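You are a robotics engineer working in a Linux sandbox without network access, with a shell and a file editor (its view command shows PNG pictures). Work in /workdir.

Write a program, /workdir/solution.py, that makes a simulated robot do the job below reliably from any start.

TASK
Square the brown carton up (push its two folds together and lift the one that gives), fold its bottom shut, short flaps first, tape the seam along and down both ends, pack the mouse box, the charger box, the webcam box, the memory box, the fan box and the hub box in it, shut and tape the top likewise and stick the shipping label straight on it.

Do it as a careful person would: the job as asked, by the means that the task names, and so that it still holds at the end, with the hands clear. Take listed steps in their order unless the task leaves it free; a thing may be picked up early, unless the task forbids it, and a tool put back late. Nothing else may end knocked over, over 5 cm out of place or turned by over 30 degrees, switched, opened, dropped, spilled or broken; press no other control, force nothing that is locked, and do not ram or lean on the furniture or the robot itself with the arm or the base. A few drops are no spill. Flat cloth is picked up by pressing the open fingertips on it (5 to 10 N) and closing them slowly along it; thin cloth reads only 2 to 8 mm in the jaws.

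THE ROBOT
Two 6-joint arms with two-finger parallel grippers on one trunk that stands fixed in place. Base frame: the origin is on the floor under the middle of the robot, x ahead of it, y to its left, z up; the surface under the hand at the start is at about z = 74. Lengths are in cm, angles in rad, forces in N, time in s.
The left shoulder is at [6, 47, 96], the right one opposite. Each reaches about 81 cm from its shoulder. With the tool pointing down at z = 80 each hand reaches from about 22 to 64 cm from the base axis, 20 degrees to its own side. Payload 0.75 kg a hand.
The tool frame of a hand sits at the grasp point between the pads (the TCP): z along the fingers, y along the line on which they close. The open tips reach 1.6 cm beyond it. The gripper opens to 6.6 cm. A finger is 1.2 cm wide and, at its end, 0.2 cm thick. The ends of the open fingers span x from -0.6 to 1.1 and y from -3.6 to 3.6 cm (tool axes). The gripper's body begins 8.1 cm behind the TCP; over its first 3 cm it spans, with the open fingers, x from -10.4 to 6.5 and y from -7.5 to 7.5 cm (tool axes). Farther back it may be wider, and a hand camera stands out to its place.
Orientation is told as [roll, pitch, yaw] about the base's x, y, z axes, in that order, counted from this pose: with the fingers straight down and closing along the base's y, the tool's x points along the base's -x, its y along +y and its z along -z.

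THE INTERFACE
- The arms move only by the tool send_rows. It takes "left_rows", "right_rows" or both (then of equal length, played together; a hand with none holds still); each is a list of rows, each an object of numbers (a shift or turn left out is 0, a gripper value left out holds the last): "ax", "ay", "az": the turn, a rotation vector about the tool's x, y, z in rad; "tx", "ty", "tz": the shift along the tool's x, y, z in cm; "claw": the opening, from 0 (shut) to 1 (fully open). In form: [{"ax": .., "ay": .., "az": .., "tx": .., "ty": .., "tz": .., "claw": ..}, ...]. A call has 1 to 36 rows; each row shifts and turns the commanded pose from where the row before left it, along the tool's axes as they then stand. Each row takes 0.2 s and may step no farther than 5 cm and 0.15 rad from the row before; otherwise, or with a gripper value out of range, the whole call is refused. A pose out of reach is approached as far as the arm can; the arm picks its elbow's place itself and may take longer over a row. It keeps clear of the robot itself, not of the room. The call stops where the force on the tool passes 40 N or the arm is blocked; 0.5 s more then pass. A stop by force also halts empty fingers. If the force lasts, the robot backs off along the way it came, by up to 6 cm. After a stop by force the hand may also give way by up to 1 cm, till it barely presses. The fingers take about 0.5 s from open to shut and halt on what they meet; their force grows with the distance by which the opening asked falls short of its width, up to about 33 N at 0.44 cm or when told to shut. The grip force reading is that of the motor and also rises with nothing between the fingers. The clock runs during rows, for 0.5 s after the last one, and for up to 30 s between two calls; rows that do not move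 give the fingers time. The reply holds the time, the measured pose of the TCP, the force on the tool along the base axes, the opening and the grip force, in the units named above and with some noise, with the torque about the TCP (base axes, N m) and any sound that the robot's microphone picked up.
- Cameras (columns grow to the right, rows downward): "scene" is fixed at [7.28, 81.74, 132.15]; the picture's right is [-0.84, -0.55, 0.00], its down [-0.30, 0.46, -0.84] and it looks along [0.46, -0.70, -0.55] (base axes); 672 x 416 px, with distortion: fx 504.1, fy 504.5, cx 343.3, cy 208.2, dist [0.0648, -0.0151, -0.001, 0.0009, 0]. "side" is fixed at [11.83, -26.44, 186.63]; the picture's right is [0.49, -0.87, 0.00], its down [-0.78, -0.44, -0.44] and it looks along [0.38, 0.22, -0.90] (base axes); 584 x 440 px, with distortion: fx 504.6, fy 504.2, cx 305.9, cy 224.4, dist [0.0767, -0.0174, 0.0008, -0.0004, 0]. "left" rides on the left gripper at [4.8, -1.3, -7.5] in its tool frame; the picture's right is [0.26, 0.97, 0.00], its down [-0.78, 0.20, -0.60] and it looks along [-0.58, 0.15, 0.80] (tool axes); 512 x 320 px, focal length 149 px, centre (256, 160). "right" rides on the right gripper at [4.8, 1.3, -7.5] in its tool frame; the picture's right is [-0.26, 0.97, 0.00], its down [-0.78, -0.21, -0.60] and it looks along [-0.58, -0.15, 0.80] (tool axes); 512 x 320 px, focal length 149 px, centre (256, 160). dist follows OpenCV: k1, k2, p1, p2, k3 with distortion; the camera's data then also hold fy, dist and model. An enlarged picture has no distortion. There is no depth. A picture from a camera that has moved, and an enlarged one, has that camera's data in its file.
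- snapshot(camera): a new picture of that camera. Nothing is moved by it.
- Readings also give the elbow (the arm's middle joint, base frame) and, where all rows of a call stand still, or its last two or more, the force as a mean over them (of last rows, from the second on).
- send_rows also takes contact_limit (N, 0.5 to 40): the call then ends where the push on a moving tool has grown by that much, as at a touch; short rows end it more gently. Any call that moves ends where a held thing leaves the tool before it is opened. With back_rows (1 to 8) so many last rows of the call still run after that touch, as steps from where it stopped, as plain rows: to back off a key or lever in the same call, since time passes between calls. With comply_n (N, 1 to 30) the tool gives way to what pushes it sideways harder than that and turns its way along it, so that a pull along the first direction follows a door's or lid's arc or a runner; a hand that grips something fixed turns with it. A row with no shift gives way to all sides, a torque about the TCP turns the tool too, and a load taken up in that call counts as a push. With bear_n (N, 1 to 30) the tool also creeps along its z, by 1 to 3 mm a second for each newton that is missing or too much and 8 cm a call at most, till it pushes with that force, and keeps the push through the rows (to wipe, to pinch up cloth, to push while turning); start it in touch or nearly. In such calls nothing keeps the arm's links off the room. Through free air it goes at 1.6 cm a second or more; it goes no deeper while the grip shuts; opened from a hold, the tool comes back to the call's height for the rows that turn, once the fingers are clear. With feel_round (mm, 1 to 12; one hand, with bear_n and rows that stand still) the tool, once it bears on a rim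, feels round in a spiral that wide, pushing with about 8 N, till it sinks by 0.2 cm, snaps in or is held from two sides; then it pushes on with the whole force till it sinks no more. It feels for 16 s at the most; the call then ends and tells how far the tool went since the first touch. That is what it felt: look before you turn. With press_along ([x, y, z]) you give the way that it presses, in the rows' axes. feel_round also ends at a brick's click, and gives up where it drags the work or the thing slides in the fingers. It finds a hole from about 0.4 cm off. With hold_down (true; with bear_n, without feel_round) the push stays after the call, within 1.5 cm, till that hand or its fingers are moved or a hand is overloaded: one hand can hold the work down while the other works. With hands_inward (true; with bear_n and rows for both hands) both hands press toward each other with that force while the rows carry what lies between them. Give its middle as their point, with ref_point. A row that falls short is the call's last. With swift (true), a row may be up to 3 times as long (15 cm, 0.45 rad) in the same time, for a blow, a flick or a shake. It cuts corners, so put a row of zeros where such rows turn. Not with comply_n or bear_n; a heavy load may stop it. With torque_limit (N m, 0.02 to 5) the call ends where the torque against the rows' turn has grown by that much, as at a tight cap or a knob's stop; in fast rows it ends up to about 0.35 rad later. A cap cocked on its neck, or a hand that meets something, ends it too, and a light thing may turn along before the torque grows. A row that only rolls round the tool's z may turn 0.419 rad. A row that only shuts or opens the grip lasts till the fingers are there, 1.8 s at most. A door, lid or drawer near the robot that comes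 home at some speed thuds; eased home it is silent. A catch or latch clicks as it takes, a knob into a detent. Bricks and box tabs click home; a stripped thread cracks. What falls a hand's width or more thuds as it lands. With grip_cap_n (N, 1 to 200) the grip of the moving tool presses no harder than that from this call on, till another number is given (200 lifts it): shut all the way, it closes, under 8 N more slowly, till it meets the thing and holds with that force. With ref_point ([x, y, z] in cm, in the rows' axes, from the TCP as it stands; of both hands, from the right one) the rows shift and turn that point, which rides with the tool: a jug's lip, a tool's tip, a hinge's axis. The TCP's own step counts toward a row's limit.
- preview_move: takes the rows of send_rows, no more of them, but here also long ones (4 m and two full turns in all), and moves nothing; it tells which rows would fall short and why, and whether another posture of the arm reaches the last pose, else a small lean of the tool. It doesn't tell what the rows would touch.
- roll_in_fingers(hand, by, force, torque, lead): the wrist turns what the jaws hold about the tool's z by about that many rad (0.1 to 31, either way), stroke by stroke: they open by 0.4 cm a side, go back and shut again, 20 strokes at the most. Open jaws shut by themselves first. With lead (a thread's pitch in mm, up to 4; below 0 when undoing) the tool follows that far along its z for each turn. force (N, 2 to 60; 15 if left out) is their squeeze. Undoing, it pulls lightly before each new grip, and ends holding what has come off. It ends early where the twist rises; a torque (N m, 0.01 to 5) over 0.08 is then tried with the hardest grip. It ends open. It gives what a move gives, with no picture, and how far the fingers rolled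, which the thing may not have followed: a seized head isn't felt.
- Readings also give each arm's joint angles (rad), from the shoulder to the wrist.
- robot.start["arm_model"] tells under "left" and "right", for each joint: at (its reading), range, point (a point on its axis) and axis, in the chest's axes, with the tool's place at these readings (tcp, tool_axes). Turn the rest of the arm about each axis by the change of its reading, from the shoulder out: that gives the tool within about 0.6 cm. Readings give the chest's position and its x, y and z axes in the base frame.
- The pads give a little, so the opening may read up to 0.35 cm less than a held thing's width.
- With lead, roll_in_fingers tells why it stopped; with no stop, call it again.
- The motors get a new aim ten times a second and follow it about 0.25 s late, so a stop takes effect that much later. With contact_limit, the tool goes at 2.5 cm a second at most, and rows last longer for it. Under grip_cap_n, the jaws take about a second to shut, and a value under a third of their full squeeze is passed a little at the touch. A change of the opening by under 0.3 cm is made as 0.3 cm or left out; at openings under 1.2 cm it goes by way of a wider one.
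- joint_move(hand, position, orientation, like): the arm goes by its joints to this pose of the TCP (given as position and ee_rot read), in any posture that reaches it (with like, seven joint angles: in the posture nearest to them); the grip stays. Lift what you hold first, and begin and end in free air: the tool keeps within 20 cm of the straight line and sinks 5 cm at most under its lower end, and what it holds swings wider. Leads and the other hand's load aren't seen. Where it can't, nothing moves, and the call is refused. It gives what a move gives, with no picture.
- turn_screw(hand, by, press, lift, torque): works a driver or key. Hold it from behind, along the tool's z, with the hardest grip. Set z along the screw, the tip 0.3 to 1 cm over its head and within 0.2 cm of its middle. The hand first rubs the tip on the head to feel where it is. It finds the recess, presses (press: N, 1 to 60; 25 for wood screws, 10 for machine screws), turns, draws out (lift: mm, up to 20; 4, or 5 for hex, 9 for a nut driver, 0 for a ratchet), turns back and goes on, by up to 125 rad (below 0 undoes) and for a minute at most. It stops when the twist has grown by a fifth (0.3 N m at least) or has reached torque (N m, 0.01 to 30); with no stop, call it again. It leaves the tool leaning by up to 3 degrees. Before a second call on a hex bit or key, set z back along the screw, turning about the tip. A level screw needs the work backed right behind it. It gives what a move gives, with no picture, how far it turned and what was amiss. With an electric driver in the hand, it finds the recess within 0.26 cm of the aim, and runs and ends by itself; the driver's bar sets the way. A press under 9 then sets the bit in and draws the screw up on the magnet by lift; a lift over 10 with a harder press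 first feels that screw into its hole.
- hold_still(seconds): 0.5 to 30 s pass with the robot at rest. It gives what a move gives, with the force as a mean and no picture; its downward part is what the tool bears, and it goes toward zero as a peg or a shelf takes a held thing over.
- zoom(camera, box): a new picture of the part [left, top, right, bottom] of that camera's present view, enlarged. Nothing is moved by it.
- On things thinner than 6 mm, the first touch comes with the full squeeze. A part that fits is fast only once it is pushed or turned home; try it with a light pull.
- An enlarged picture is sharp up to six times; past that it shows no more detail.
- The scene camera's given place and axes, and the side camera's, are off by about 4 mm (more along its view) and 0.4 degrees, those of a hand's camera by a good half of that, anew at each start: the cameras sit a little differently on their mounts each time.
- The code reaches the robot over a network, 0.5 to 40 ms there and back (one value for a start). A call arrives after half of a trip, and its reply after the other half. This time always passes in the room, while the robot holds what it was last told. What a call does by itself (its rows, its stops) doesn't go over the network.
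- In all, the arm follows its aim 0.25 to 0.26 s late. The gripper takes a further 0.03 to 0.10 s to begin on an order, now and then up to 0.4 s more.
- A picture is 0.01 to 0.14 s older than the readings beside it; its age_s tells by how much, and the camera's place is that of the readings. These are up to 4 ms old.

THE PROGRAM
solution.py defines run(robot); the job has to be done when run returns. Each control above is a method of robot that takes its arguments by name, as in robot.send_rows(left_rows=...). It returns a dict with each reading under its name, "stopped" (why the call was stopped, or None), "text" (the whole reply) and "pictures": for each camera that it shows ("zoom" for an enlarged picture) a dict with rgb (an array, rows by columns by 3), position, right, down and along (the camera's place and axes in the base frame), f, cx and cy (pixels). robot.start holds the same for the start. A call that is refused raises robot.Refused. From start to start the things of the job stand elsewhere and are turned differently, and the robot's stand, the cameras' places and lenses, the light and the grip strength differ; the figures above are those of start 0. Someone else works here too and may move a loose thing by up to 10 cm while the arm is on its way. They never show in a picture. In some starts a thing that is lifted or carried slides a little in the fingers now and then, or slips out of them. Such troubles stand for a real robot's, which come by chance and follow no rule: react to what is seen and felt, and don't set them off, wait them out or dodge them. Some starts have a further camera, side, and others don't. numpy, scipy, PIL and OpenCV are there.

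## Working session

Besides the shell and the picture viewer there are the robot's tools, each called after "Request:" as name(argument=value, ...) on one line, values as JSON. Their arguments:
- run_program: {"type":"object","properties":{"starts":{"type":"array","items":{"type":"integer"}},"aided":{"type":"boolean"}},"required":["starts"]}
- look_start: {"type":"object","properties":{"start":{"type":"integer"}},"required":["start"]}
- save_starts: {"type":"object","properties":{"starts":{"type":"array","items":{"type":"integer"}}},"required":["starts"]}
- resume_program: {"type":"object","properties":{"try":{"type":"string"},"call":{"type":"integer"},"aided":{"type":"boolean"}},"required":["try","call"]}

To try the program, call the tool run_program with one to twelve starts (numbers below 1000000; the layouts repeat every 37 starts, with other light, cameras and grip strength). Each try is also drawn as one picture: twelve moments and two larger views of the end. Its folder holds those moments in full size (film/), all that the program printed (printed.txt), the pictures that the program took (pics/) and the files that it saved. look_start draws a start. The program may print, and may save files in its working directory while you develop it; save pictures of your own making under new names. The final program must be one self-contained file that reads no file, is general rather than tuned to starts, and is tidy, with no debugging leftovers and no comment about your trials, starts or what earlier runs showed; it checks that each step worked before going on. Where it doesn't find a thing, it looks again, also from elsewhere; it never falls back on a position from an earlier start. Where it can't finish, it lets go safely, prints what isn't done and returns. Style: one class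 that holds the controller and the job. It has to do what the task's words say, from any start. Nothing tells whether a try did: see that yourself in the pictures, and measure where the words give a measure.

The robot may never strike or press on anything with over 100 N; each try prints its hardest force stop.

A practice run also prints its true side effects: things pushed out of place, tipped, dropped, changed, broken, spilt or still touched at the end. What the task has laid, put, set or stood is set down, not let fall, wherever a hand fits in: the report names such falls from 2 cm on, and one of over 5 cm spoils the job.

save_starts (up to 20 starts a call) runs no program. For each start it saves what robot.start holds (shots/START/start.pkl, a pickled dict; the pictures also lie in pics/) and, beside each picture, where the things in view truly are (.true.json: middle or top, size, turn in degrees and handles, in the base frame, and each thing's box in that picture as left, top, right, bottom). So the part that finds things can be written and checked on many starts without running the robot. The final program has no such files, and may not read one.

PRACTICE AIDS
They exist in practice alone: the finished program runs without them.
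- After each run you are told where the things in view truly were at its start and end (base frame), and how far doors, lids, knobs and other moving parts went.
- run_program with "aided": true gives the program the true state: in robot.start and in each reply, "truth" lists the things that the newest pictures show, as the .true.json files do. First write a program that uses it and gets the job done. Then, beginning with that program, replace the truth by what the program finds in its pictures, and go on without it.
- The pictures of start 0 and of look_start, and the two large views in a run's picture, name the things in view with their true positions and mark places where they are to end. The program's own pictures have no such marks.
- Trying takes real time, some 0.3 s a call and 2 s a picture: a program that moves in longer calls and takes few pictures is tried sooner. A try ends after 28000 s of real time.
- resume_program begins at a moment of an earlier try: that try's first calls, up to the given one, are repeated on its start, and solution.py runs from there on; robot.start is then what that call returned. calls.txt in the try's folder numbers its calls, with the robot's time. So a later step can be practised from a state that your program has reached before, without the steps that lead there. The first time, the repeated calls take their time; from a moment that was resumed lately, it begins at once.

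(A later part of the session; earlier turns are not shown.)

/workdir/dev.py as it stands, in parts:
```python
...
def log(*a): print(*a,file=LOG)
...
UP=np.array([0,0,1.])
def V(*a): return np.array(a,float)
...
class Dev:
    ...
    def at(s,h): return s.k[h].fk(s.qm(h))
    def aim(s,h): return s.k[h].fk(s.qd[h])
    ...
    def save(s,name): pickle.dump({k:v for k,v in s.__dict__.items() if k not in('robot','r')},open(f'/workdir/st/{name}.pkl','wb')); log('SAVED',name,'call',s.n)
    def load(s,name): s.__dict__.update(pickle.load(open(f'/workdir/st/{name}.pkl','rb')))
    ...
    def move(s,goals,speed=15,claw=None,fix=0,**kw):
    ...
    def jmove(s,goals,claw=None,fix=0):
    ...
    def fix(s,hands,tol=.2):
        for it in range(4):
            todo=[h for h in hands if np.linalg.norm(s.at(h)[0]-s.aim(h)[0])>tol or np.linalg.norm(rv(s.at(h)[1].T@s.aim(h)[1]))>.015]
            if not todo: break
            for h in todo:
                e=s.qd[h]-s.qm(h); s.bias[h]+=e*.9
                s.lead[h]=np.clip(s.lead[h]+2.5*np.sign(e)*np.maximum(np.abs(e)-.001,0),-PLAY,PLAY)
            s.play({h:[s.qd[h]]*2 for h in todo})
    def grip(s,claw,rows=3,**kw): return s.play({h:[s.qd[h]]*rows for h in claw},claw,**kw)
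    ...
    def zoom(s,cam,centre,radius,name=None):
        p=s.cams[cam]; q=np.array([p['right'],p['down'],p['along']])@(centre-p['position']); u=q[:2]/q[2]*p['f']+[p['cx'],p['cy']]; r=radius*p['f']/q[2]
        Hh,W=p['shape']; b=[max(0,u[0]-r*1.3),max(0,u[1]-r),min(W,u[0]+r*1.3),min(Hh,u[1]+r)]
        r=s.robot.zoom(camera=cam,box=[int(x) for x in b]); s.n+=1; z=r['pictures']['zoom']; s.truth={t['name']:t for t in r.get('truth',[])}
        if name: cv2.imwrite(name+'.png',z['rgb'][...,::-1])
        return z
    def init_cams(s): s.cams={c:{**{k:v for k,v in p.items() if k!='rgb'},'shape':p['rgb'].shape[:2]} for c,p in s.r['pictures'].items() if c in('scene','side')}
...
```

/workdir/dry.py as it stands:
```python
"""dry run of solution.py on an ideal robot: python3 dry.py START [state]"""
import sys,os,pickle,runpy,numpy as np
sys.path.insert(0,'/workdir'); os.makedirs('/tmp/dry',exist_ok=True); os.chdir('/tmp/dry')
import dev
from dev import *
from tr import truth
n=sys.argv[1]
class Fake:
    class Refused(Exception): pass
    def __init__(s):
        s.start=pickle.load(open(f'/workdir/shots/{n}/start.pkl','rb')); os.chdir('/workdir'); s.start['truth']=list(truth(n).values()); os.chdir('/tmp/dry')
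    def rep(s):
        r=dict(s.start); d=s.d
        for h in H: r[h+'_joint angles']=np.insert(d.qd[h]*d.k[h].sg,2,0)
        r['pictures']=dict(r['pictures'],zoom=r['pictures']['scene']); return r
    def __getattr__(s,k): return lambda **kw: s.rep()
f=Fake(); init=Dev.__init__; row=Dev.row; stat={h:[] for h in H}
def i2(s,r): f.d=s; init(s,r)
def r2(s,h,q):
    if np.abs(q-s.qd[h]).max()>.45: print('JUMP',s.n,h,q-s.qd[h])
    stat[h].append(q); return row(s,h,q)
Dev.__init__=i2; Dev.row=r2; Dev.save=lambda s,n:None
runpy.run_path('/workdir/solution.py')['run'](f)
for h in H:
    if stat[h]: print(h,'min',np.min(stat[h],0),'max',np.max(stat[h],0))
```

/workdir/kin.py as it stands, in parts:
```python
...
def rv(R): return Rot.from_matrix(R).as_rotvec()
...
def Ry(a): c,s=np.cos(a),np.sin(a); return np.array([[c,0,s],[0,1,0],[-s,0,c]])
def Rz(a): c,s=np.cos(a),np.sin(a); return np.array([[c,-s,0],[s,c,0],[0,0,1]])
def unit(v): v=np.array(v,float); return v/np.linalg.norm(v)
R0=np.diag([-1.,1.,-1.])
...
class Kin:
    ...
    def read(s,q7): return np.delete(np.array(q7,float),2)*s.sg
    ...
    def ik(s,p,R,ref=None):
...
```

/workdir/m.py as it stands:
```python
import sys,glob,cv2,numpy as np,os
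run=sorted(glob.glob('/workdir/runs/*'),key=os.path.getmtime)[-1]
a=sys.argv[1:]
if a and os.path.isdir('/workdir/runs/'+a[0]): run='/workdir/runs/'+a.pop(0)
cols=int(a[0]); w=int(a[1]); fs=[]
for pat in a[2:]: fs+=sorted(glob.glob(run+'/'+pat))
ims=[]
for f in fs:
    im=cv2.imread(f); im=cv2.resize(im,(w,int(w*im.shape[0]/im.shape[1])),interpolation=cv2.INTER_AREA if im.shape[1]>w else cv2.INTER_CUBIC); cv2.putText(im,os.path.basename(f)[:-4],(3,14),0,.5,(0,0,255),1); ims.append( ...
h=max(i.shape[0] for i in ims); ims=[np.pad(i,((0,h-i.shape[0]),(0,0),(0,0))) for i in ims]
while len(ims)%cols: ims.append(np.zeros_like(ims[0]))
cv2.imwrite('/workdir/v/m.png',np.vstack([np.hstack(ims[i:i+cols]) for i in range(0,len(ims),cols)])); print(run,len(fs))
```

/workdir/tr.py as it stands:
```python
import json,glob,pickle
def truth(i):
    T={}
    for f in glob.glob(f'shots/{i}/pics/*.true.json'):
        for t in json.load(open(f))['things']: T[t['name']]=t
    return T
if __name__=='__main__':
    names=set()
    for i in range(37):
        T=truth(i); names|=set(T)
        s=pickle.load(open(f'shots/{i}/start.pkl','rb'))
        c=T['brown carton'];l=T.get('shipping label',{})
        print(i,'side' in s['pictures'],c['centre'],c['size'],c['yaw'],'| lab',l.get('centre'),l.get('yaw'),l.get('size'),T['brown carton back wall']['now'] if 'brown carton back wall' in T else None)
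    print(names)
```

View /workdir/v/m.png

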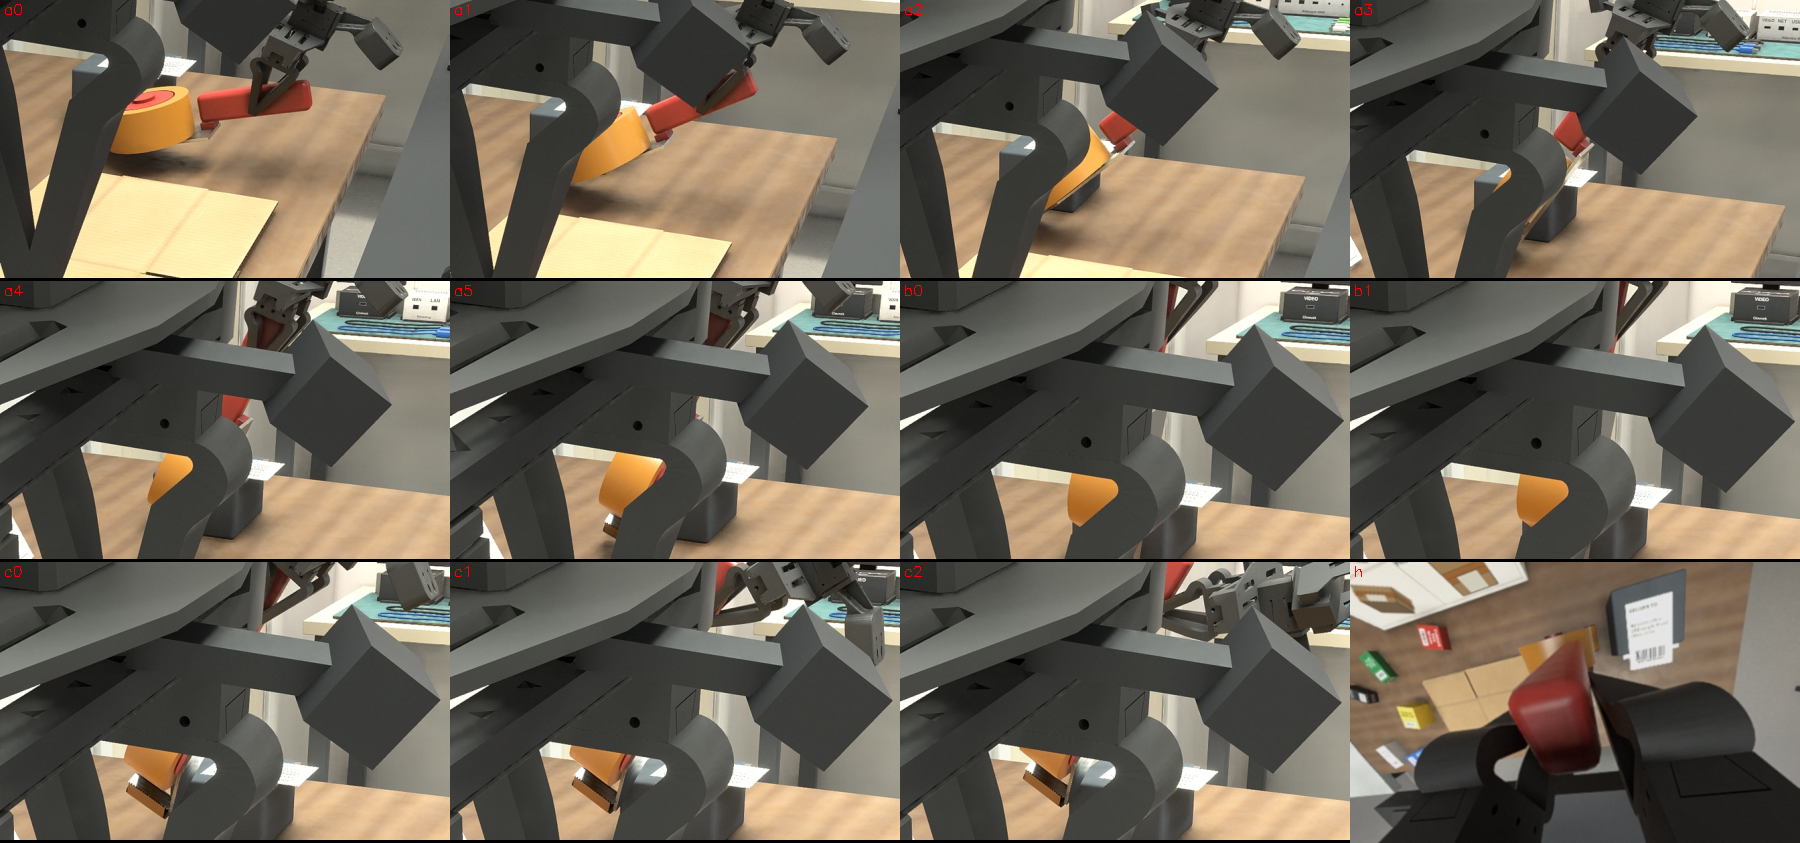

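```bash
cd /workdir; cat >> dev.py <<'E'
ROLLER=V(14.15,-5.05,0)
def gunR(m,al):
    X=-(np.cos(al)*UP+np.sin(al)*m); Z=np.cross(UP,m); return np.column_stack([X,np.cross(Z,X),Z])
def gun_true(t,y):
    """centre and axes of the gun from its truth and its rough y axis"""
    c=V(*t['centre']); h=V(*t['handles'][0])-c; y=unit(y-np.dot(y,h)*h/(h@h)); h=unit(h); a=np.arctan2(1.7,9.4)
    X=-h*np.cos(a)-y*np.sin(a); Y=y*np.cos(a)-h*np.sin(a); return c,np.column_stack([X,Y,np.cross(X,Y)])
def lookpose(h,cam,target,up=UP):
    """tool pose that puts the hand camera at cam, looking at target"""
    s=-1 if h=='left' else 1
    A=np.column_stack([unit([-.26*s,.97,0]),unit([-.78,-.21*s,-.6]),unit([-.58,-.15*s,.8])]); U,_,Vt=np.linalg.svd(A); A=U@Vt
    z=unit(target-cam); x=unit(np.cross(z,up)); R=np.column_stack([x,np.cross(z,x),z])@A.T
    return cam-R@V(4.8,1.3*s,-7.5),R
def hzoom(d,h,centre,radius,name=None):
    p,R=d.at(h); s=-1 if h=='left' else 1
    A=np.column_stack([unit([-.26*s,.97,0]),unit([-.78,-.21*s,-.6]),unit([-.58,-.15*s,.8])])
    q=A.T@(R.T@(centre-p)-V(4.8,1.3*s,-7.5)); u=q[:2]/q[2]*149+[256,160]; r=radius*149/q[2]
    r=d.robot.zoom(camera=h,box=[int(x) for x in (max(0,u[0]-r*1.6),max(0,u[1]-r),min(512,u[0]+r*1.6),min(320,u[1]+r))]); d.n+=1
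    z=r['pictures']['zoom']; d.truth={t['name']:t for t in r.get('truth',[])}
    if name: cv2.imwrite(name+'.png',z['rgb'][...,::-1])
    return z
E
cat > solution.py <<'E'
import sys; sys.path.insert(0,'/workdir')
from dev import *
def run(robot):
    d=Dev(robot); d.init_cams()
    g=[t for t in robot.start['truth'] if t['name']=='red tape gun'][0]; c=V(*g['centre']); G=Rz(np.radians(g['yaw']))
    P=V(-9.3,-1.7,0); Rg=G@Ry(-.35)@R0
    q=d.k[Rt].ik(c+G@P+10*UP,Rg); log(q)
    d.jmove({Rt:q,L:(V(20,20,90),R0)},claw={Rt:.8},fix=.2)
    d.move({Rt:(c+G@P,Rg)},8,fix=.2)
    d.grip({Rt:0},6,grip_cap_n=15)
    tip=V(14.8,-5,-2.9)
    d.move({Rt:[(c+G@(tip+Ry(np.radians(a))@(P-tip)-V(a/8,0,0)),Rg) for a in (15,30,45,60,75,85)]},8)
    p=d.aim(Rt)[0]+6*UP
    d.move({Rt:[(p,Rg),(p,Ry(.2)@Rg)]},8); d.grip({Rt:0},4); d.grip({Rt:0},4,grip_cap_n=200); d.fix([Rt])
    def gun():
        t=d.truth.get('red tape gun')
        if not t: return c,np.eye(3)
        return gun_true(t,d.at(Rt)[1][:,1])
    d.zoom('scene',p-10*UP,17,'a'); cg,Gw=gun(); p,R=d.at(Rt)
    if d.truth: d.Gt=R.T@Gw; d.rt=R.T@(cg+Gw@ROLLER-p)
    else: d.Gt=Ry(-np.pi/2); d.rt=V(0,-3.3,23.5)
    log(d.Gt,d.rt)
    m=V(1,0,0)
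    def pose(r,al): R=gunR(m,al)@d.Gt.T; return r-R@d.rt,R
    def tr(tag):
        p,R=d.at(Rt); r=p+R@d.rt
        hzoom(d,L,V(36,-18,79),8,tag); cg,Gw=gun()
        log(tag,d.n,'read',r,'err',r-(d.aim(Rt)[0]+d.aim(Rt)[1]@d.rt),'true',cg+Gw@ROLLER,'rot',np.degrees(rv(R.T@Gw@d.Gt.T)).round(),V(*d.r['right_force']).round(),V(*d.r['right_torque']),d.r['right_width'])
    d.jmove({Rt:pose(V(30,-18,82),.2)},fix=.2)
    d.jmove({L:lookpose(L,V(33,5,90),V(36,-18,60))})
    tr('b'); d.save('g0')
    for z in (77,76,75.5,75,74.5):
        d.move({Rt:pose(V(30,-18,z),.2)},3); tr('c%g'%(80-z))
    for i in range(1,4):
        d.move({Rt:pose(V(30,-18,74.5)+m*4*i,.2)},4); tr('e%d'%i)
    d.save('g1')
    d.move({Rt:pose(V(30,-18,79)+m*12,.2)},4); tr('f0')
    d.move({Rt:pose(V(30,-18,79)+m*12,-.4)},4); tr('f1')
    d.move({Rt:pose(V(30,-18,79)+m*12,-.8)},4); tr('f2')
E
python dry.py 11 2>&1 | tail -5
```

```text
    if not s.k[h].ok(G[h]): raise RuntimeError(f'unreachable {h} {g} {G[h]}')
                            ^^^^^^^^^^^^^^^^^^^^^^^^^^^^^^^^^^^^^^^^^^^^^^^^^
RuntimeError: unreachable right (array([28.54,  9.36, 91.67]), array([[ 0.2 , -0.98, -0.03],
       [-0.15,  0.  , -0.99],
       [ 0.97,  0.2 , -0.15]])) None
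```

```bash
cd /workdir; cat dry.py; sed -i 's/if d.truth: d.Gt/if not hasattr(robot,"dry"): d.Gt/' solution.py; sed -i '0,/^class \(.*\):/s//class \1:\n    dry=True/' dry.py;  python dry.py 11 2>&1 | tail -5
```

```text
"""dry run of solution.py on an ideal robot: python3 dry.py START [state]"""
import sys,os,pickle,runpy,numpy as np
sys.path.insert(0,'/workdir'); os.makedirs('/tmp/dry',exist_ok=True); os.chdir('/tmp/dry')
import dev
from dev import *
from tr import truth
n=sys.argv[1]
class Fake:
    class Refused(Exception): pass
    def __init__(s):
        s.start=pickle.load(open(f'/workdir/shots/{n}/start.pkl','rb')); os.chdir('/workdir'); s.start['truth']=list(truth(n).values()); os.chdir('/tmp/dry')
    def rep(s):
        r=dict(s.start); d=s.d
        for h in H: r[h+'_joint angles']=np.insert(d.qd[h]*d.k[h].sg,2,0)
        r['pictures']=dict(r['pictures'],zoom=r['pictures']['scene']); return r
    def __getattr__(s,k): return lambda **kw: s.rep()
f=Fake(); init=Dev.__init__; row=Dev.row; stat={h:[] for h in H}
def i2(s,r): f.d=s; init(s,r)
def r2(s,h,q):
    if np.abs(q-s.qd[h]).max()>.45: print('JUMP',s.n,h,q-s.qd[h])
    stat[h].append(q); return row(s,h,q)
Dev.__init__=i2; Dev.row=r2; Dev.save=lambda s,n:None
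runpy.run_path('/workdir/solution.py')['run'](f)
for h in H:
    if stat[h]: print(h,'min',np.min(stat[h],0),'max',np.max(stat[h],0))
left min [-1.09 -0.09  1.79 -2.39  0.91 -1.09] max [-0.6   0.71  2.17  0.    1.45 -0.09]
right min [ 0.51 -0.08  0.89 -0.96  0.37 -0.95] max [1.48 0.61 2.26 0.14 1.86 1.45]
```

Request:
run_program(starts=[11], aided=true)

```text
start 11: the program ran to its end; ended at 52 s after 42 calls; force stops 0; side effects: parcel gun is still touched; picture: runs/023_start11/film.png
truly, at the start (base frame, cm): brown carton middle [43.0, 13.0, 74.2], turned -90.0 degrees; mouse box middle [31.7, 37.5, 75.9], turned -166.0 degrees; brown carton inside top [38.5, 13.0, 82.3], turned -90.0 degrees; charger box middle [34.0, 50.0, 75.7], turned -77.0 degrees; webcam box middle [46.8, 29.4, 76.3], turned -106.0 degrees; memory box middle [62.6, 34.1, 75.0], turned -77.0 degrees; fan box middle [65.3, 11.9, 75.2], turned 164.0 degrees; hub box middle [56.7, 46.6, 75.2], turned -32.0 degrees; shipping label middle [53.5, -37.5, 81.5], turned -90.0 degrees; brown carton back bottom flap middle [33.9, -3.0, 75.1], turned to 0.0 degrees (shut 90.0, open 0.0); brown carton back wall middle [43.0, -3.0, 75.1], turned to 178.0 degrees (shut 90.0, open 0.0); brown carton back top flap middle [52.1, -3.0, 75.1], turned to 0.0 degrees (shut 90.0, open 0.0); brown carton front bottom flap middle [33.9, 13.0, 74.2], turned to 0.0 degrees (shut 90.0, open 0.0); brown carton left bottom flap middle [34.3, 16.0, 74.8], turned to 0.0 degrees (shut 90.0, open 0.0); brown carton left wall middle [43.0, 16.0, 74.8], turned to 2.0 degrees (shut 90.0, open 0.0); red tape gun middle [44.9, -22.5, 76.9], turned 0.0 degrees
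truly, at the end (base frame, cm): brown carton middle [43.0, 13.0, 74.2], turned -90.0 degrees; mouse box middle [31.7, 37.5, 75.9], turned -166.0 degrees; brown carton inside top [38.5, 13.0, 82.3], turned -90.0 degrees; charger box middle [34.0, 50.0, 75.7], turned -77.0 degrees; webcam box middle [46.8, 29.4, 76.3], turned -106.0 degrees; memory box middle [62.6, 34.1, 75.0], turned -77.0 degrees; fan box middle [65.3, 11.9, 75.2], turned 164.0 degrees; hub box middle [56.7, 46.6, 75.2], turned -32.0 degrees; shipping label middle [53.5, -37.5, 81.5], turned -90.0 degrees; brown carton back bottom flap middle [33.9, -3.0, 75.1], turned to 0.0 degrees (shut 90.0, open 0.0); brown carton back wall middle [43.0, -3.0, 75.1], turned to 178.0 degrees (shut 90.0, open 0.0); brown carton right bottom flap middle [34.3, -6.0, 74.5], turned to -0.0 degrees (shut 90.0, open 0.0); red tape gun middle [28.0, -21.8, 84.4], turned -38.0 degrees; brown carton front bottom flap middle [33.9, 13.0, 74.2], turned to 0.0 degrees (shut 90.0, open 0.0); brown carton back top flap middle [52.1, -3.0, 75.1], turned to 0.0 degrees (shut 90.0, open 0.0); brown carton left bottom flap middle [34.3, 16.0, 74.8], turned to 0.0 degrees (shut 90.0, open 0.0)
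truly, parts that move: brown carton back bottom flap turns from 90 (shut) to 0 (open) degrees: 0 at the start, 0 to 0 on the way, 0 at the end; brown carton back wall turns from 90 (shut) to 0 (open) degrees: 178 at the start, 178 to 178 on the way, 178 at the end; brown carton back top flap turns from 90 (shut) to 0 (open) degrees: 0 at the start, 0 to 0 on the way, 0 at the end; brown carton front bottom flap turns from 90 (shut) to 0 (open) degrees: 0 at the start, 0 to 0 on the way, 0 at the end; brown carton left bottom flap turns from 90 (shut) to 0 (open) degrees: 0 at the start, 0 to 0 on the way, 0 at the end; brown carton left wall turns from 90 (shut) to 0 (open) degrees: 2 at the start, 2 to 2 on the way, 2 at the end; brown carton left top flap turns from 90 (shut) to 0 (open) degrees: 0 at the start, 0 to 0 on the way, 0 at the end; brown carton right bottom flap turns from 90 (shut) to 0 (open) degrees: -0 at the start, -0 to -0 on the way, -0 at the end
```

```bash
cd /workdir; ./lg ; python m.py 4 450 '[b-e]*.png' 'f?.png'
```

```text
[ 0.79  0.12  2.16 -0.41  0.65  1.09]
[[ 0.  0. -1.]
 [ 0.  1.  0.]
 [ 1.  0.  0.]] [ 0.  -3.3 23.5]
b 20 read [ 29.94 -17.79  82.08] err [-0.06  0.21  0.08] true [ 29.48 -22.28  81.3 ] rot [-0. 14.  0.] [-2. -1. -4.] [ 0.01 -0.06  0.07] 2.18
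SAVED g0 call 20
c3 22 read [ 30.23 -17.72  77.13] err [0.23 0.28 0.13] true [ 29.58 -22.12  76.41] rot [-1. 14.  0.] [ 1.  1. -2.] [-0.05 -0.06  0.03] 2.18
c4 24 read [ 30.08 -17.77  76.32] err [0.08 0.23 0.32] true [ 29.73 -22.12  75.63] rot [ 0. 14. -0.] [3. 3. 8.] [-0.41  0.14  0.05] 2.18
c4.5 26 read [ 30.25 -17.18  76.29] err [0.25 0.82 0.79] true [ 29.58 -21.94  75.51] rot [-1. 14.  0.] [ 4.  5. 16.] [-0.36  0.27  0.  ] 2.18
c5 28 read [ 30.32 -16.89  76.25] err [0.32 1.11 1.25] true [ 29.48 -21.84  75.52] rot [-1. 15.  0.] [ 4.  5. 20.] [-0.31  0.36  0.03] 2.18
c5.5 30 read [ 30.38 -16.36  76.22] err [0.38 1.64 1.72] true [ 29.49 -21.88  75.55] rot [-1. 16.  0.] [ 3.  6. 24.] [-0.3   0.39  0.01] 2.18
e1 32 read [ 34.12 -17.17  75.31] err [0.12 0.83 0.81] true [ 34.02 -26.36  75.79] rot [-0. 26.  0.] [-5. -4.  1.] [-0.14 -0.03 -0.11] 2.18
e2 34 read [ 38.21 -17.3   75.26] err [0.21 0.7  0.76] true [ 38.34 -26.76  75.91] rot [ 0. 26. -0.] [-8. -5.  0.] [-0.17  0.01 -0.11] 2.18
e3 36 read [ 42.15 -17.34  75.19] err [0.15 0.66 0.69] true [ 42.34 -26.85  75.8 ] rot [ 0. 26. -0.] [-8. -5. -1.] [-0.13 -0.03 -0.1 ] 2.18
SAVED g1 call 36
f0 38 read [ 42.27 -17.55  79.19] err [0.27 0.45 0.19] true [ 42.58 -27.22  79.89] rot [ 0. 27. -0.] [-8. -6. -8.] [ 0.23 -0.33 -0.04] 2.18
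f1 40 read [ 41.64 -17.61  78.81] err [-0.36  0.39 -0.19] true [ 40.73 -27.8   79.45] rot [-0. 28.  0.] [ 3.  6. -3.] [ 0.07  0.21 -0.1 ] 2.18
f2 42 read [ 41.65 -17.68  79.03] err [-0.35  0.32  0.03] true [ 40.18 -28.8   79.06] rot [-1. 29.  0.] [ 0.  1. -2.] [0.26 0.42 0.04] 2.18
/workdir/runs/023_start11 12
```

View /workdir/v/m.png

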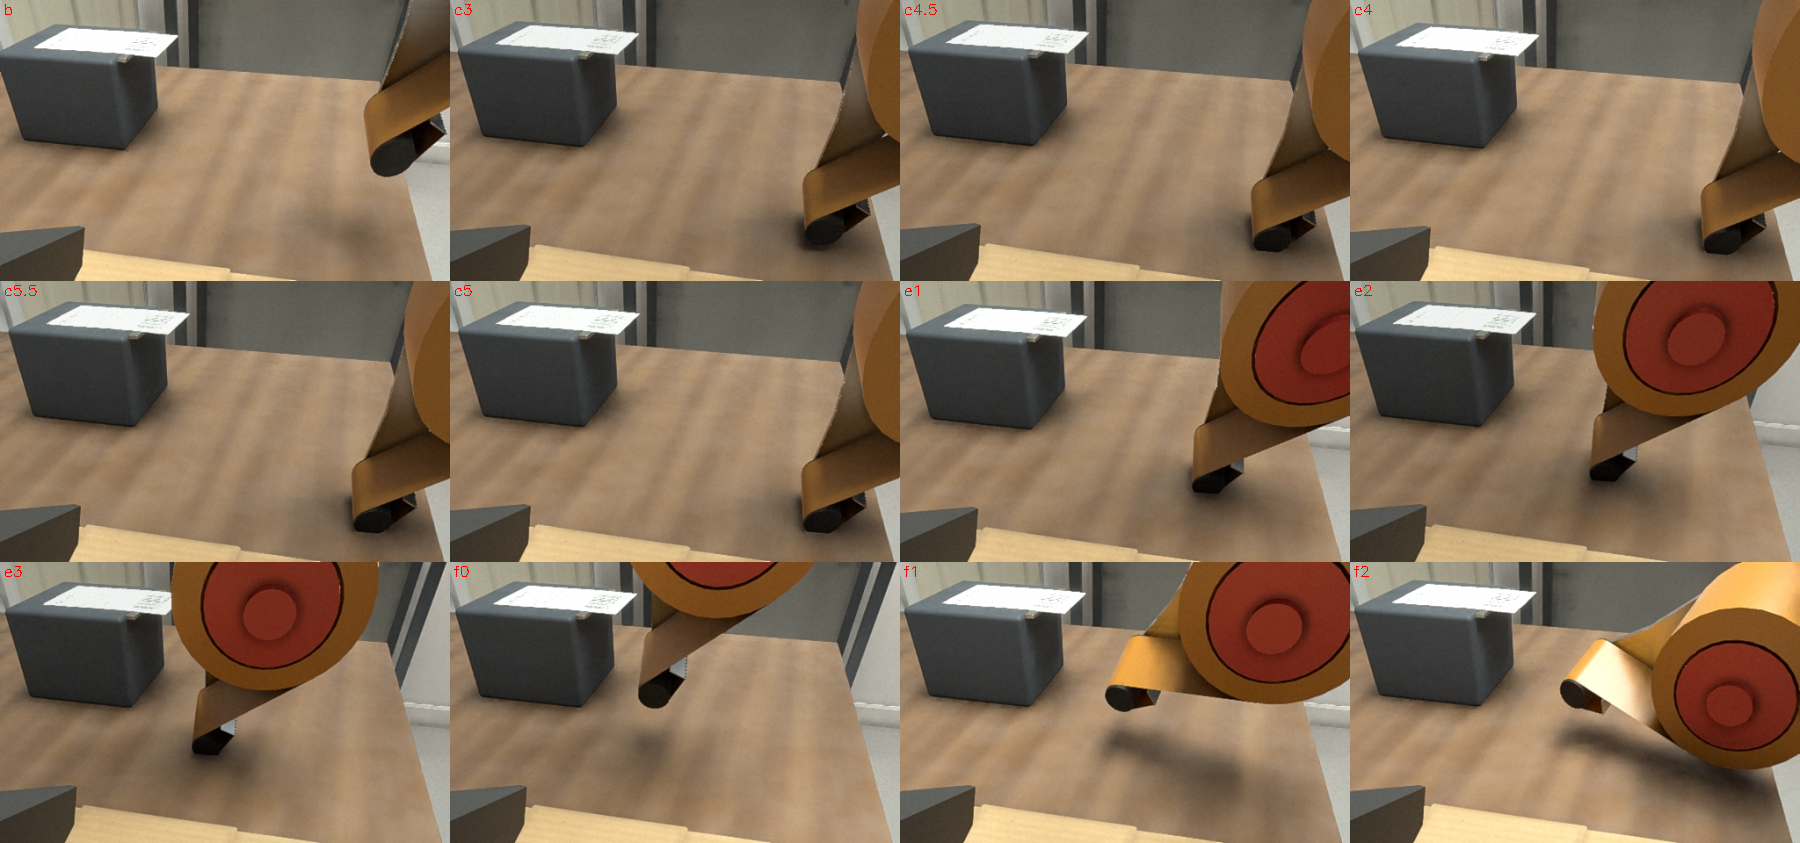

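```bash
cd /workdir; sed -i 's/^n=sys.argv\[1\]/n=sys.argv[1]; dev.DRY.append(1)/' dry.py; echo 'DRY=[]' >> dev.py; cat > solution.py <<'E'
import sys; sys.path.insert(0,'/workdir')
from dev import *
def run(robot):
    d=Dev(robot); d.load('g0')
    def gun():
        t=d.truth.get('red tape gun')
        return gun_true(t,d.at(Rt)[1][:,1])
    hzoom(d,L,V(33,-18,82),12); cg,Gw=gun(); p,R=d.at(Rt)
    if not DRY: d.Gt=R.T@Gw; d.rt=R.T@(cg+Gw@ROLLER-p)
    log(d.Gt,d.rt)
    m=V(1,0,0); look=V(36,-18,79)
    def pose(r,al): R=gunR(m,al)@d.Gt.T; return r-R@d.rt,R
    def tr(tag):
        p,R=d.at(Rt); r=p+R@d.rt
        hzoom(d,L,look,8,tag); cg,Gw=gun()
        log(tag,d.n,'read',r,'err',r-(d.aim(Rt)[0]+d.aim(Rt)[1]@d.rt),'true',cg+Gw@ROLLER,'rot',np.degrees(rv(R.T@Gw@d.Gt.T)).round(),V(*d.r['right_force']).round(),V(*d.r['right_torque']),d.r['right_width'])
    d.move({Rt:pose(V(30,-22,77),.2)},8,fix=.2); d.save('g0b')
    for z in (75.3,74.7):
        d.move({Rt:pose(V(30,-22,z),.2)},3); tr('c%g'%(80-z))
    for i in range(1,3):
        d.move({Rt:pose(V(30,-22,74.7)+m*4*i,.2)},4); tr('d%d'%i)
    d.move({Rt:pose(V(30,-22,78)+m*8,.2)},4); tr('d3')
    d.jmove({L:lookpose(L,V(36,18,92),V(38,-5,60))}); look=V(37,-8,78)
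    m=unit([1,-.5,0]); s=V(33,-5,0)
    d.move({Rt:pose(s+77.5*UP,.2)},8,fix=.2)
    for z in (76.3,75.7):
        d.move({Rt:pose(s+z*UP,.2)},3); tr('e%g'%(80-z))
    for i in range(1,4):
        d.move({Rt:pose(s+75.7*UP+m*3*i,.2)},4); tr('f%d'%i)
    d.save('g1')
    d.move({Rt:pose(s+79*UP+m*9,.2)},4); tr('f4')
E
python dry.py 11 2>&1 | tail -5
```

```text
left min [-0.76  0.55  2.   -2.29  0.95 -0.13] max [-0.5   0.67  2.18 -1.99  1.06 -0.1 ]
right min [ 0.59  0.1   0.57  0.11  1.48 -0.99] max [ 0.89  0.73  1.69  0.2   1.91 -0.19]
```

Request:
resume_program(try="runs/023_start11", call=20, aided=true)

```text
start 11: the program ran to its end; ended at 56 s after 30 calls; force stops 0; side effects: parcel gun is still touched; picture: runs/024_start11/film.png
truly, at the start (base frame, cm): brown carton middle [43.0, 13.0, 74.2], turned -90.0 degrees; mouse box middle [31.7, 37.5, 75.9], turned -166.0 degrees; brown carton inside top [38.5, 13.0, 82.3], turned -90.0 degrees; charger box middle [34.0, 50.0, 75.7], turned -77.0 degrees; webcam box middle [46.8, 29.4, 76.3], turned -106.0 degrees; memory box middle [62.6, 34.1, 75.0], turned -77.0 degrees; fan box middle [65.3, 11.9, 75.2], turned 164.0 degrees; hub box middle [56.7, 46.6, 75.2], turned -32.0 degrees; shipping label middle [53.5, -37.5, 81.5], turned -90.0 degrees; brown carton back bottom flap middle [33.9, -3.0, 75.1], turned to 0.0 degrees (shut 90.0, open 0.0); brown carton back wall middle [43.0, -3.0, 75.1], turned to 178.0 degrees (shut 90.0, open 0.0); brown carton back top flap middle [52.1, -3.0, 75.1], turned to 0.0 degrees (shut 90.0, open 0.0); brown carton front bottom flap middle [33.9, 13.0, 74.2], turned to 0.0 degrees (shut 90.0, open 0.0); brown carton left bottom flap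 middle [34.3, 16.0, 74.8], turned to 0.0 degrees (shut 90.0, open 0.0); brown carton left wall middle [43.0, 16.0, 74.8], turned to 2.0 degrees (shut 90.0, open 0.0); red tape gun middle [44.9, -22.5, 76.9], turned 0.0 degrees
truly, at the end (base frame, cm): brown carton middle [43.0, 13.0, 74.2], turned -90.0 degrees; mouse box middle [31.7, 37.5, 75.9], turned -166.0 degrees; brown carton inside top [38.5, 13.0, 82.3], turned -90.0 degrees; charger box middle [34.0, 50.0, 75.7], turned -77.0 degrees; webcam box middle [46.8, 29.4, 76.3], turned -106.0 degrees; memory box middle [62.6, 34.1, 75.0], turned -77.0 degrees; fan box middle [65.3, 11.9, 75.2], turned 164.0 degrees; hub box middle [56.7, 46.6, 75.2], turned -32.0 degrees; shipping label middle [53.5, -37.5, 81.5], turned -90.0 degrees; brown carton left wall middle [43.0, 16.0, 74.8], turned to 2.0 degrees (shut 90.0, open 0.0); brown carton left bottom flap middle [34.3, 16.0, 74.8], turned to 0.0 degrees (shut 90.0, open 0.0); brown carton front bottom flap middle [33.9, 13.0, 74.2], turned to 0.0 degrees (shut 90.0, open 0.0); red tape gun middle [39.1, -8.0, 94.8], turned 146.0 degrees; brown carton left top flap middle [51.7, 16.0, 74.8], turned to 0.0 degrees (shut 90.0, open 0.0); brown carton front top flap middle [52.1, 13.0, 74.2], turned to 0.0 degrees (shut 90.0, open 0.0); brown carton back wall middle [43.0, -3.0, 75.1], turned to 178.0 degrees (shut 90.0, open 0.0)
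truly, parts that move: brown carton back bottom flap turns from 90 (shut) to 0 (open) degrees: 0 at the start, 0 to 0 on the way, 0 at the end; brown carton back wall turns from 90 (shut) to 0 (open) degrees: 178 at the start, 178 to 178 on the way, 178 at the end; brown carton back top flap turns from 90 (shut) to 0 (open) degrees: 0 at the start, 0 to 0 on the way, 0 at the end; brown carton front bottom flap turns from 90 (shut) to 0 (open) degrees: 0 at the start, 0 to 0 on the way, 0 at the end; brown carton left bottom flap turns from 90 (shut) to 0 (open) degrees: 0 at the start, 0 to 0 on the way, 0 at the end; brown carton left wall turns from 90 (shut) to 0 (open) degrees: 2 at the start, 2 to 2 on the way, 2 at the end; brown carton left top flap turns from 90 (shut) to 0 (open) degrees: 0 at the start, 0 to 0 on the way, 0 at the end; brown carton front top flap turns from 90 (shut) to 0 (open) degrees: 0 at the start, 0 to 0 on the way, 0 at the end
```

```bash
cd /workdir; ./lg ; python m.py 4 450 '[b-e]*.png' 'f?.png'
```

```text
[[ 0.24 -0.   -0.97]
 [ 0.    1.   -0.  ]
 [ 0.97 -0.    0.24]] [ 4.49 -2.98 24.33]
SAVED g0b call 22
c4.7 24 read [ 30.03 -21.96  75.58] err [0.03 0.04 0.28] true [ 30.45 -21.46  75.66] rot [ 1. -1. -0.] [ 0. -1. -1.] [-0.09 -0.02  0.07] 2.18
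c5.3 26 read [ 30.1  -21.93  75.07] err [0.1  0.07 0.37] true [ 30.39 -21.64  75.25] rot [ 0. -0. -0.] [1. 0. 6.] [-0.35  0.1   0.08] 2.18
d1 28 read [ 34.27 -21.63  75.14] err [0.27 0.37 0.44] true [ 34.49 -21.43  75.25] rot [ 0. -0. -0.] [-6. -2. -5.] [ 0.07 -0.23 -0.04] 2.18
d2 30 read [ 38.   -21.61  75.11] err [0.   0.39 0.41] true [ 38.39 -21.27  75.26] rot [ 0. -1. -0.] [-7. -4. -4.] [ 0.01 -0.18 -0.09] 2.18
d3 32 read [ 37.88 -21.82  77.78] err [-0.12  0.18 -0.22] true [ 38.24 -21.63  77.83] rot [ 1. -0. -0.] [ 1.  1. -8.] [ 0.06 -0.32 -0.02] 2.18
e3.7 40 read [32.91 -4.86 76.51] err [-0.09  0.14  0.21] true [32.74 -4.82 76.71] rot [-1. -0.  0.] [ 4.  6. -2.] [-0.25 -0.09  0.08] 2.18
e4.3 42 read [33.06 -4.84 76.05] err [0.06 0.16 0.35] true [32.57 -5.02 76.2 ] rot [-1.  1.  0.] [4. 4. 1.] [-0.26 -0.04  0.03] 2.18
f1 44 read [35.8  -5.83 76.53] err [0.12 0.52 0.83] true [35.42 -5.81 76.7 ] rot [-1.  0.  0.] [-6. -6. -6.] [-0.05 -0.28 -0.03] 2.18
f2 46 read [38.51 -7.26 76.53] err [0.15 0.43 0.83] true [38.38 -7.32 76.72] rot [-0.  0.  0.] [-7. -5. -7.] [-0.11 -0.28 -0.04] 2.18
f3 48 read [41.27 -8.68 76.56] err [0.22 0.34 0.86] true [41.08 -8.57 76.72] rot [-1. -0.  0.] [-7. -6. -7.] [-0.06 -0.32 -0.03] 2.18
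SAVED g1 call 48
f4 50 read [41.27 -8.54 79.77] err [0.22 0.48 0.77] true [40.95 -8.55 79.9 ] rot [-1.  0.  0.] [-8. -5. -8.] [-0.07 -0.27 -0.04] 2.18
/workdir/runs/024_start11 11
```

View /workdir/v/m.png

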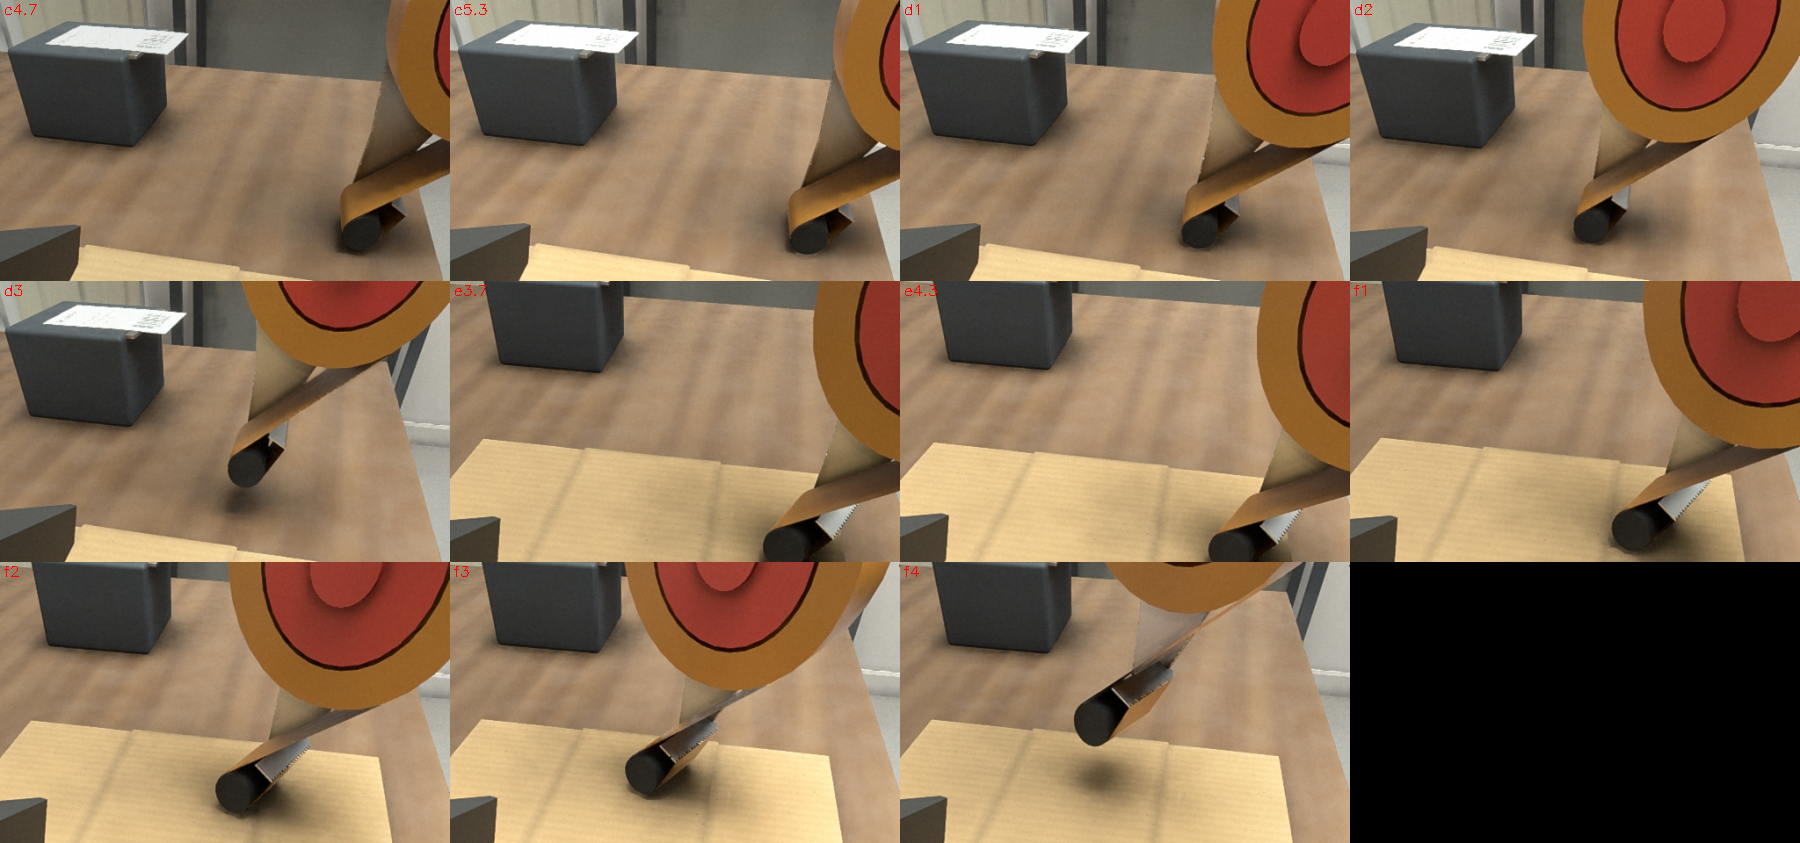

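```bash
cd /workdir; python - <<'E'
s=open('solution.py').read()
s=s[:s.index("    d.move({Rt:pose(V(30,-22,77)")]+'''    d.jmove({L:lookpose(L,V(36,18,92),V(38,-5,60))}); look=V(37,-8,77)
    m=unit([1,-.5,0]); s=V(33,-5,0)
    d.move({Rt:pose(s+80*UP,.3)},8,fix=.2)
    for z in (76.3,75.7,75.1):
        d.move({Rt:pose(s+z*UP,.3)},3); tr('e%g'%(80-z))
    for i in range(1,4):
        d.move({Rt:pose(s+75.1*UP+m*3*i,.3)},4); tr('f%d'%i)
    d.save('g1')
    d.move({Rt:pose(s+79*UP+m*9,.3)},4); tr('f4')
'''
open('solution.py','w').write(s)
E
python dry.py 11 2>&1 | tail -5
```

```text
    ~~~~~~^^^^^^^^^^^^^^^^^^^^^^^^^^^^^
  File "/workdir/dev.py", line 59, in move
    if not s.k[h].ok(q): raise RuntimeError(f'unreachable {h} {p} {R[:,2]} {q}')
                         ^^^^^^^^^^^^^^^^^^^^^^^^^^^^^^^^^^^^^^^^^^^^^^^^^^^^^^^
RuntimeError: unreachable right [ 44.44 -10.72 101.65] [-0.26  0.13 -0.96] None
```

Request:
resume_program(try="runs/023_start11", call=20, aided=true)

```text
start 11: the program ran to its end; ended at 45 s after 17 calls; force stops 0; side effects: parcel gun is still touched; picture: runs/025_start11/film.png
truly, at the start (base frame, cm): brown carton middle [43.0, 13.0, 74.2], turned -90.0 degrees; mouse box middle [31.7, 37.5, 75.9], turned -166.0 degrees; brown carton inside top [38.5, 13.0, 82.3], turned -90.0 degrees; charger box middle [34.0, 50.0, 75.7], turned -77.0 degrees; webcam box middle [46.8, 29.4, 76.3], turned -106.0 degrees; memory box middle [62.6, 34.1, 75.0], turned -77.0 degrees; fan box middle [65.3, 11.9, 75.2], turned 164.0 degrees; hub box middle [56.7, 46.6, 75.2], turned -32.0 degrees; shipping label middle [53.5, -37.5, 81.5], turned -90.0 degrees; brown carton back bottom flap middle [33.9, -3.0, 75.1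], turned to 0.0 degrees (shut 90.0, open 0.0); brown carton back wall middle [43.0, -3.0, 75.1], turned to 178.0 degrees (shut 90.0, open 0.0); brown carton back top flap middle [52.1, -3.0, 75.1], turned to 0.0 degrees (shut 90.0, open 0.0); brown carton front bottom flap middle [33.9, 13.0, 74.2], turned to 0.0 degrees (shut 90.0, open 0.0); brown carton left bottom flap middle [34.3, 16.0, 74.8], turned to 0.0 degrees (shut 90.0, open 0.0); brown carton left wall middle [43.0, 16.0, 74.8], turned to 2.0 degrees (shut 90.0, open 0.0); red tape gun middle [44.9, -22.5, 76.9], turned 0.0 degrees
truly, at the end (base frame, cm): brown carton middle [43.0, 13.0, 74.2], turned -90.0 degrees; mouse box middle [31.7, 37.5, 75.9], turned -166.0 degrees; brown carton inside top [38.5, 13.0, 82.3], turned -90.0 degrees; charger box middle [34.0, 50.0, 75.7], turned -77.0 degrees; webcam box middle [46.8, 29.4, 76.3], turned -106.0 degrees; memory box middle [62.6, 34.1, 75.0], turned -77.0 degrees; fan box middle [65.3, 11.9, 75.2], turned 164.0 degrees; hub box middle [56.7, 46.6, 75.2], turned -32.0 degrees; shipping label middle [53.5, -37.5, 81.5], turned -90.0 degrees; brown carton left wall middle [43.0, 16.0, 74.8], turned to 2.0 degrees (shut 90.0, open 0.0); brown carton left bottom flap middle [34.3, 16.0, 74.8], turned to 0.0 degrees (shut 90.0, open 0.0); brown carton front bottom flap middle [33.9, 13.0, 74.2], turned to -0.0 degrees (shut 90.0, open 0.0); red tape gun middle [40.6, -8.7, 94.2], turned 152.0 degrees; brown carton left top flap middle [51.7, 16.0, 74.8], turned to 0.0 degrees (shut 90.0, open 0.0); brown carton front top flap middle [52.1, 13.0, 74.2], turned to -0.0 degrees (shut 90.0, open 0.0); brown carton back wall middle [43.0, -3.0, 75.1],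 turned to 178.0 degrees (shut 90.0, open 0.0)
truly, parts that move: brown carton back bottom flap turns from 90 (shut) to 0 (open) degrees: 0 at the start, 0 to 0 on the way, 0 at the end; brown carton back wall turns from 90 (shut) to 0 (open) degrees: 178 at the start, 178 to 178 on the way, 178 at the end; brown carton back top flap turns from 90 (shut) to 0 (open) degrees: 0 at the start, 0 to 0 on the way, 0 at the end; brown carton front bottom flap turns from 90 (shut) to 0 (open) degrees: 0 at the start, 0 to 0 on the way, -0 at the end; brown carton left bottom flap turns from 90 (shut) to 0 (open) degrees: 0 at the start, 0 to 0 on the way, 0 at the end; brown carton left wall turns from 90 (shut) to 0 (open) degrees: 2 at the start, 2 to 2 on the way, 2 at the end; brown carton left top flap turns from 90 (shut) to 0 (open) degrees: 0 at the start, 0 to 0 on the way, 0 at the end; brown carton front top flap turns from 90 (shut) to 0 (open) degrees: 0 at the start, 0 to 0 on the way, -0 at the end
```

```bash
cd /workdir; ./lg ; python m.py 4 450 '[b-e]*.png' 'f?.png'
```

```text
[[ 0.24 -0.   -0.97]
 [ 0.    1.   -0.  ]
 [ 0.97 -0.    0.24]] [ 4.49 -2.98 24.33]
e3.7 25 read [32.97 -5.02 76.12] err [-0.03 -0.02 -0.18] true [32.75 -4.89 76.38] rot [-1. -0.  0.] [ 1.  0. -2.] [-0.3  -0.13  0.04] 2.18
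e4.3 27 read [32.88 -4.59 75.91] err [-0.12  0.41  0.21] true [32.66 -4.44 76.18] rot [-1. -0.  0.] [3. 1. 7.] [-0.23  0.13  0.12] 2.18
e4.9 29 read [32.95 -3.89 75.99] err [-0.05  1.11  0.89] true [32.51 -4.15 76.18] rot [-1.  1.  0.] [ 5.  1. 15.] [-0.22  0.41  0.14] 2.18
f1 31 read [35.66 -5.66 75.97] err [-0.02  0.68  0.87] true [35.48 -5.69 76.18] rot [-1.  0.  0.] [-6. -5. -1.] [ 0.1 -0.1 -0.1] 2.18
f2 33 read [38.33 -6.98 75.88] err [-0.03  0.71  0.78] true [38.17 -7.01 76.18] rot [-1.  0.  0.] [-7. -5. -0.] [ 0.13 -0.05 -0.04] 2.18
f3 35 read [40.99 -8.25 75.88] err [-0.06  0.77  0.78] true [40.88 -8.16 76.08] rot [-1. -0.  0.] [-8. -3. -1.] [ 0.13 -0.03 -0.05] 2.18
SAVED g1 call 35
f4 37 read [41.18 -8.74 79.  ] err [ 0.13  0.29 -0.  ] true [41.18 -8.9  79.19] rot [-0. -0.  0.] [-8. -6. -8.] [-0.04 -0.28 -0.04] 2.18
/workdir/runs/025_start11 7
```

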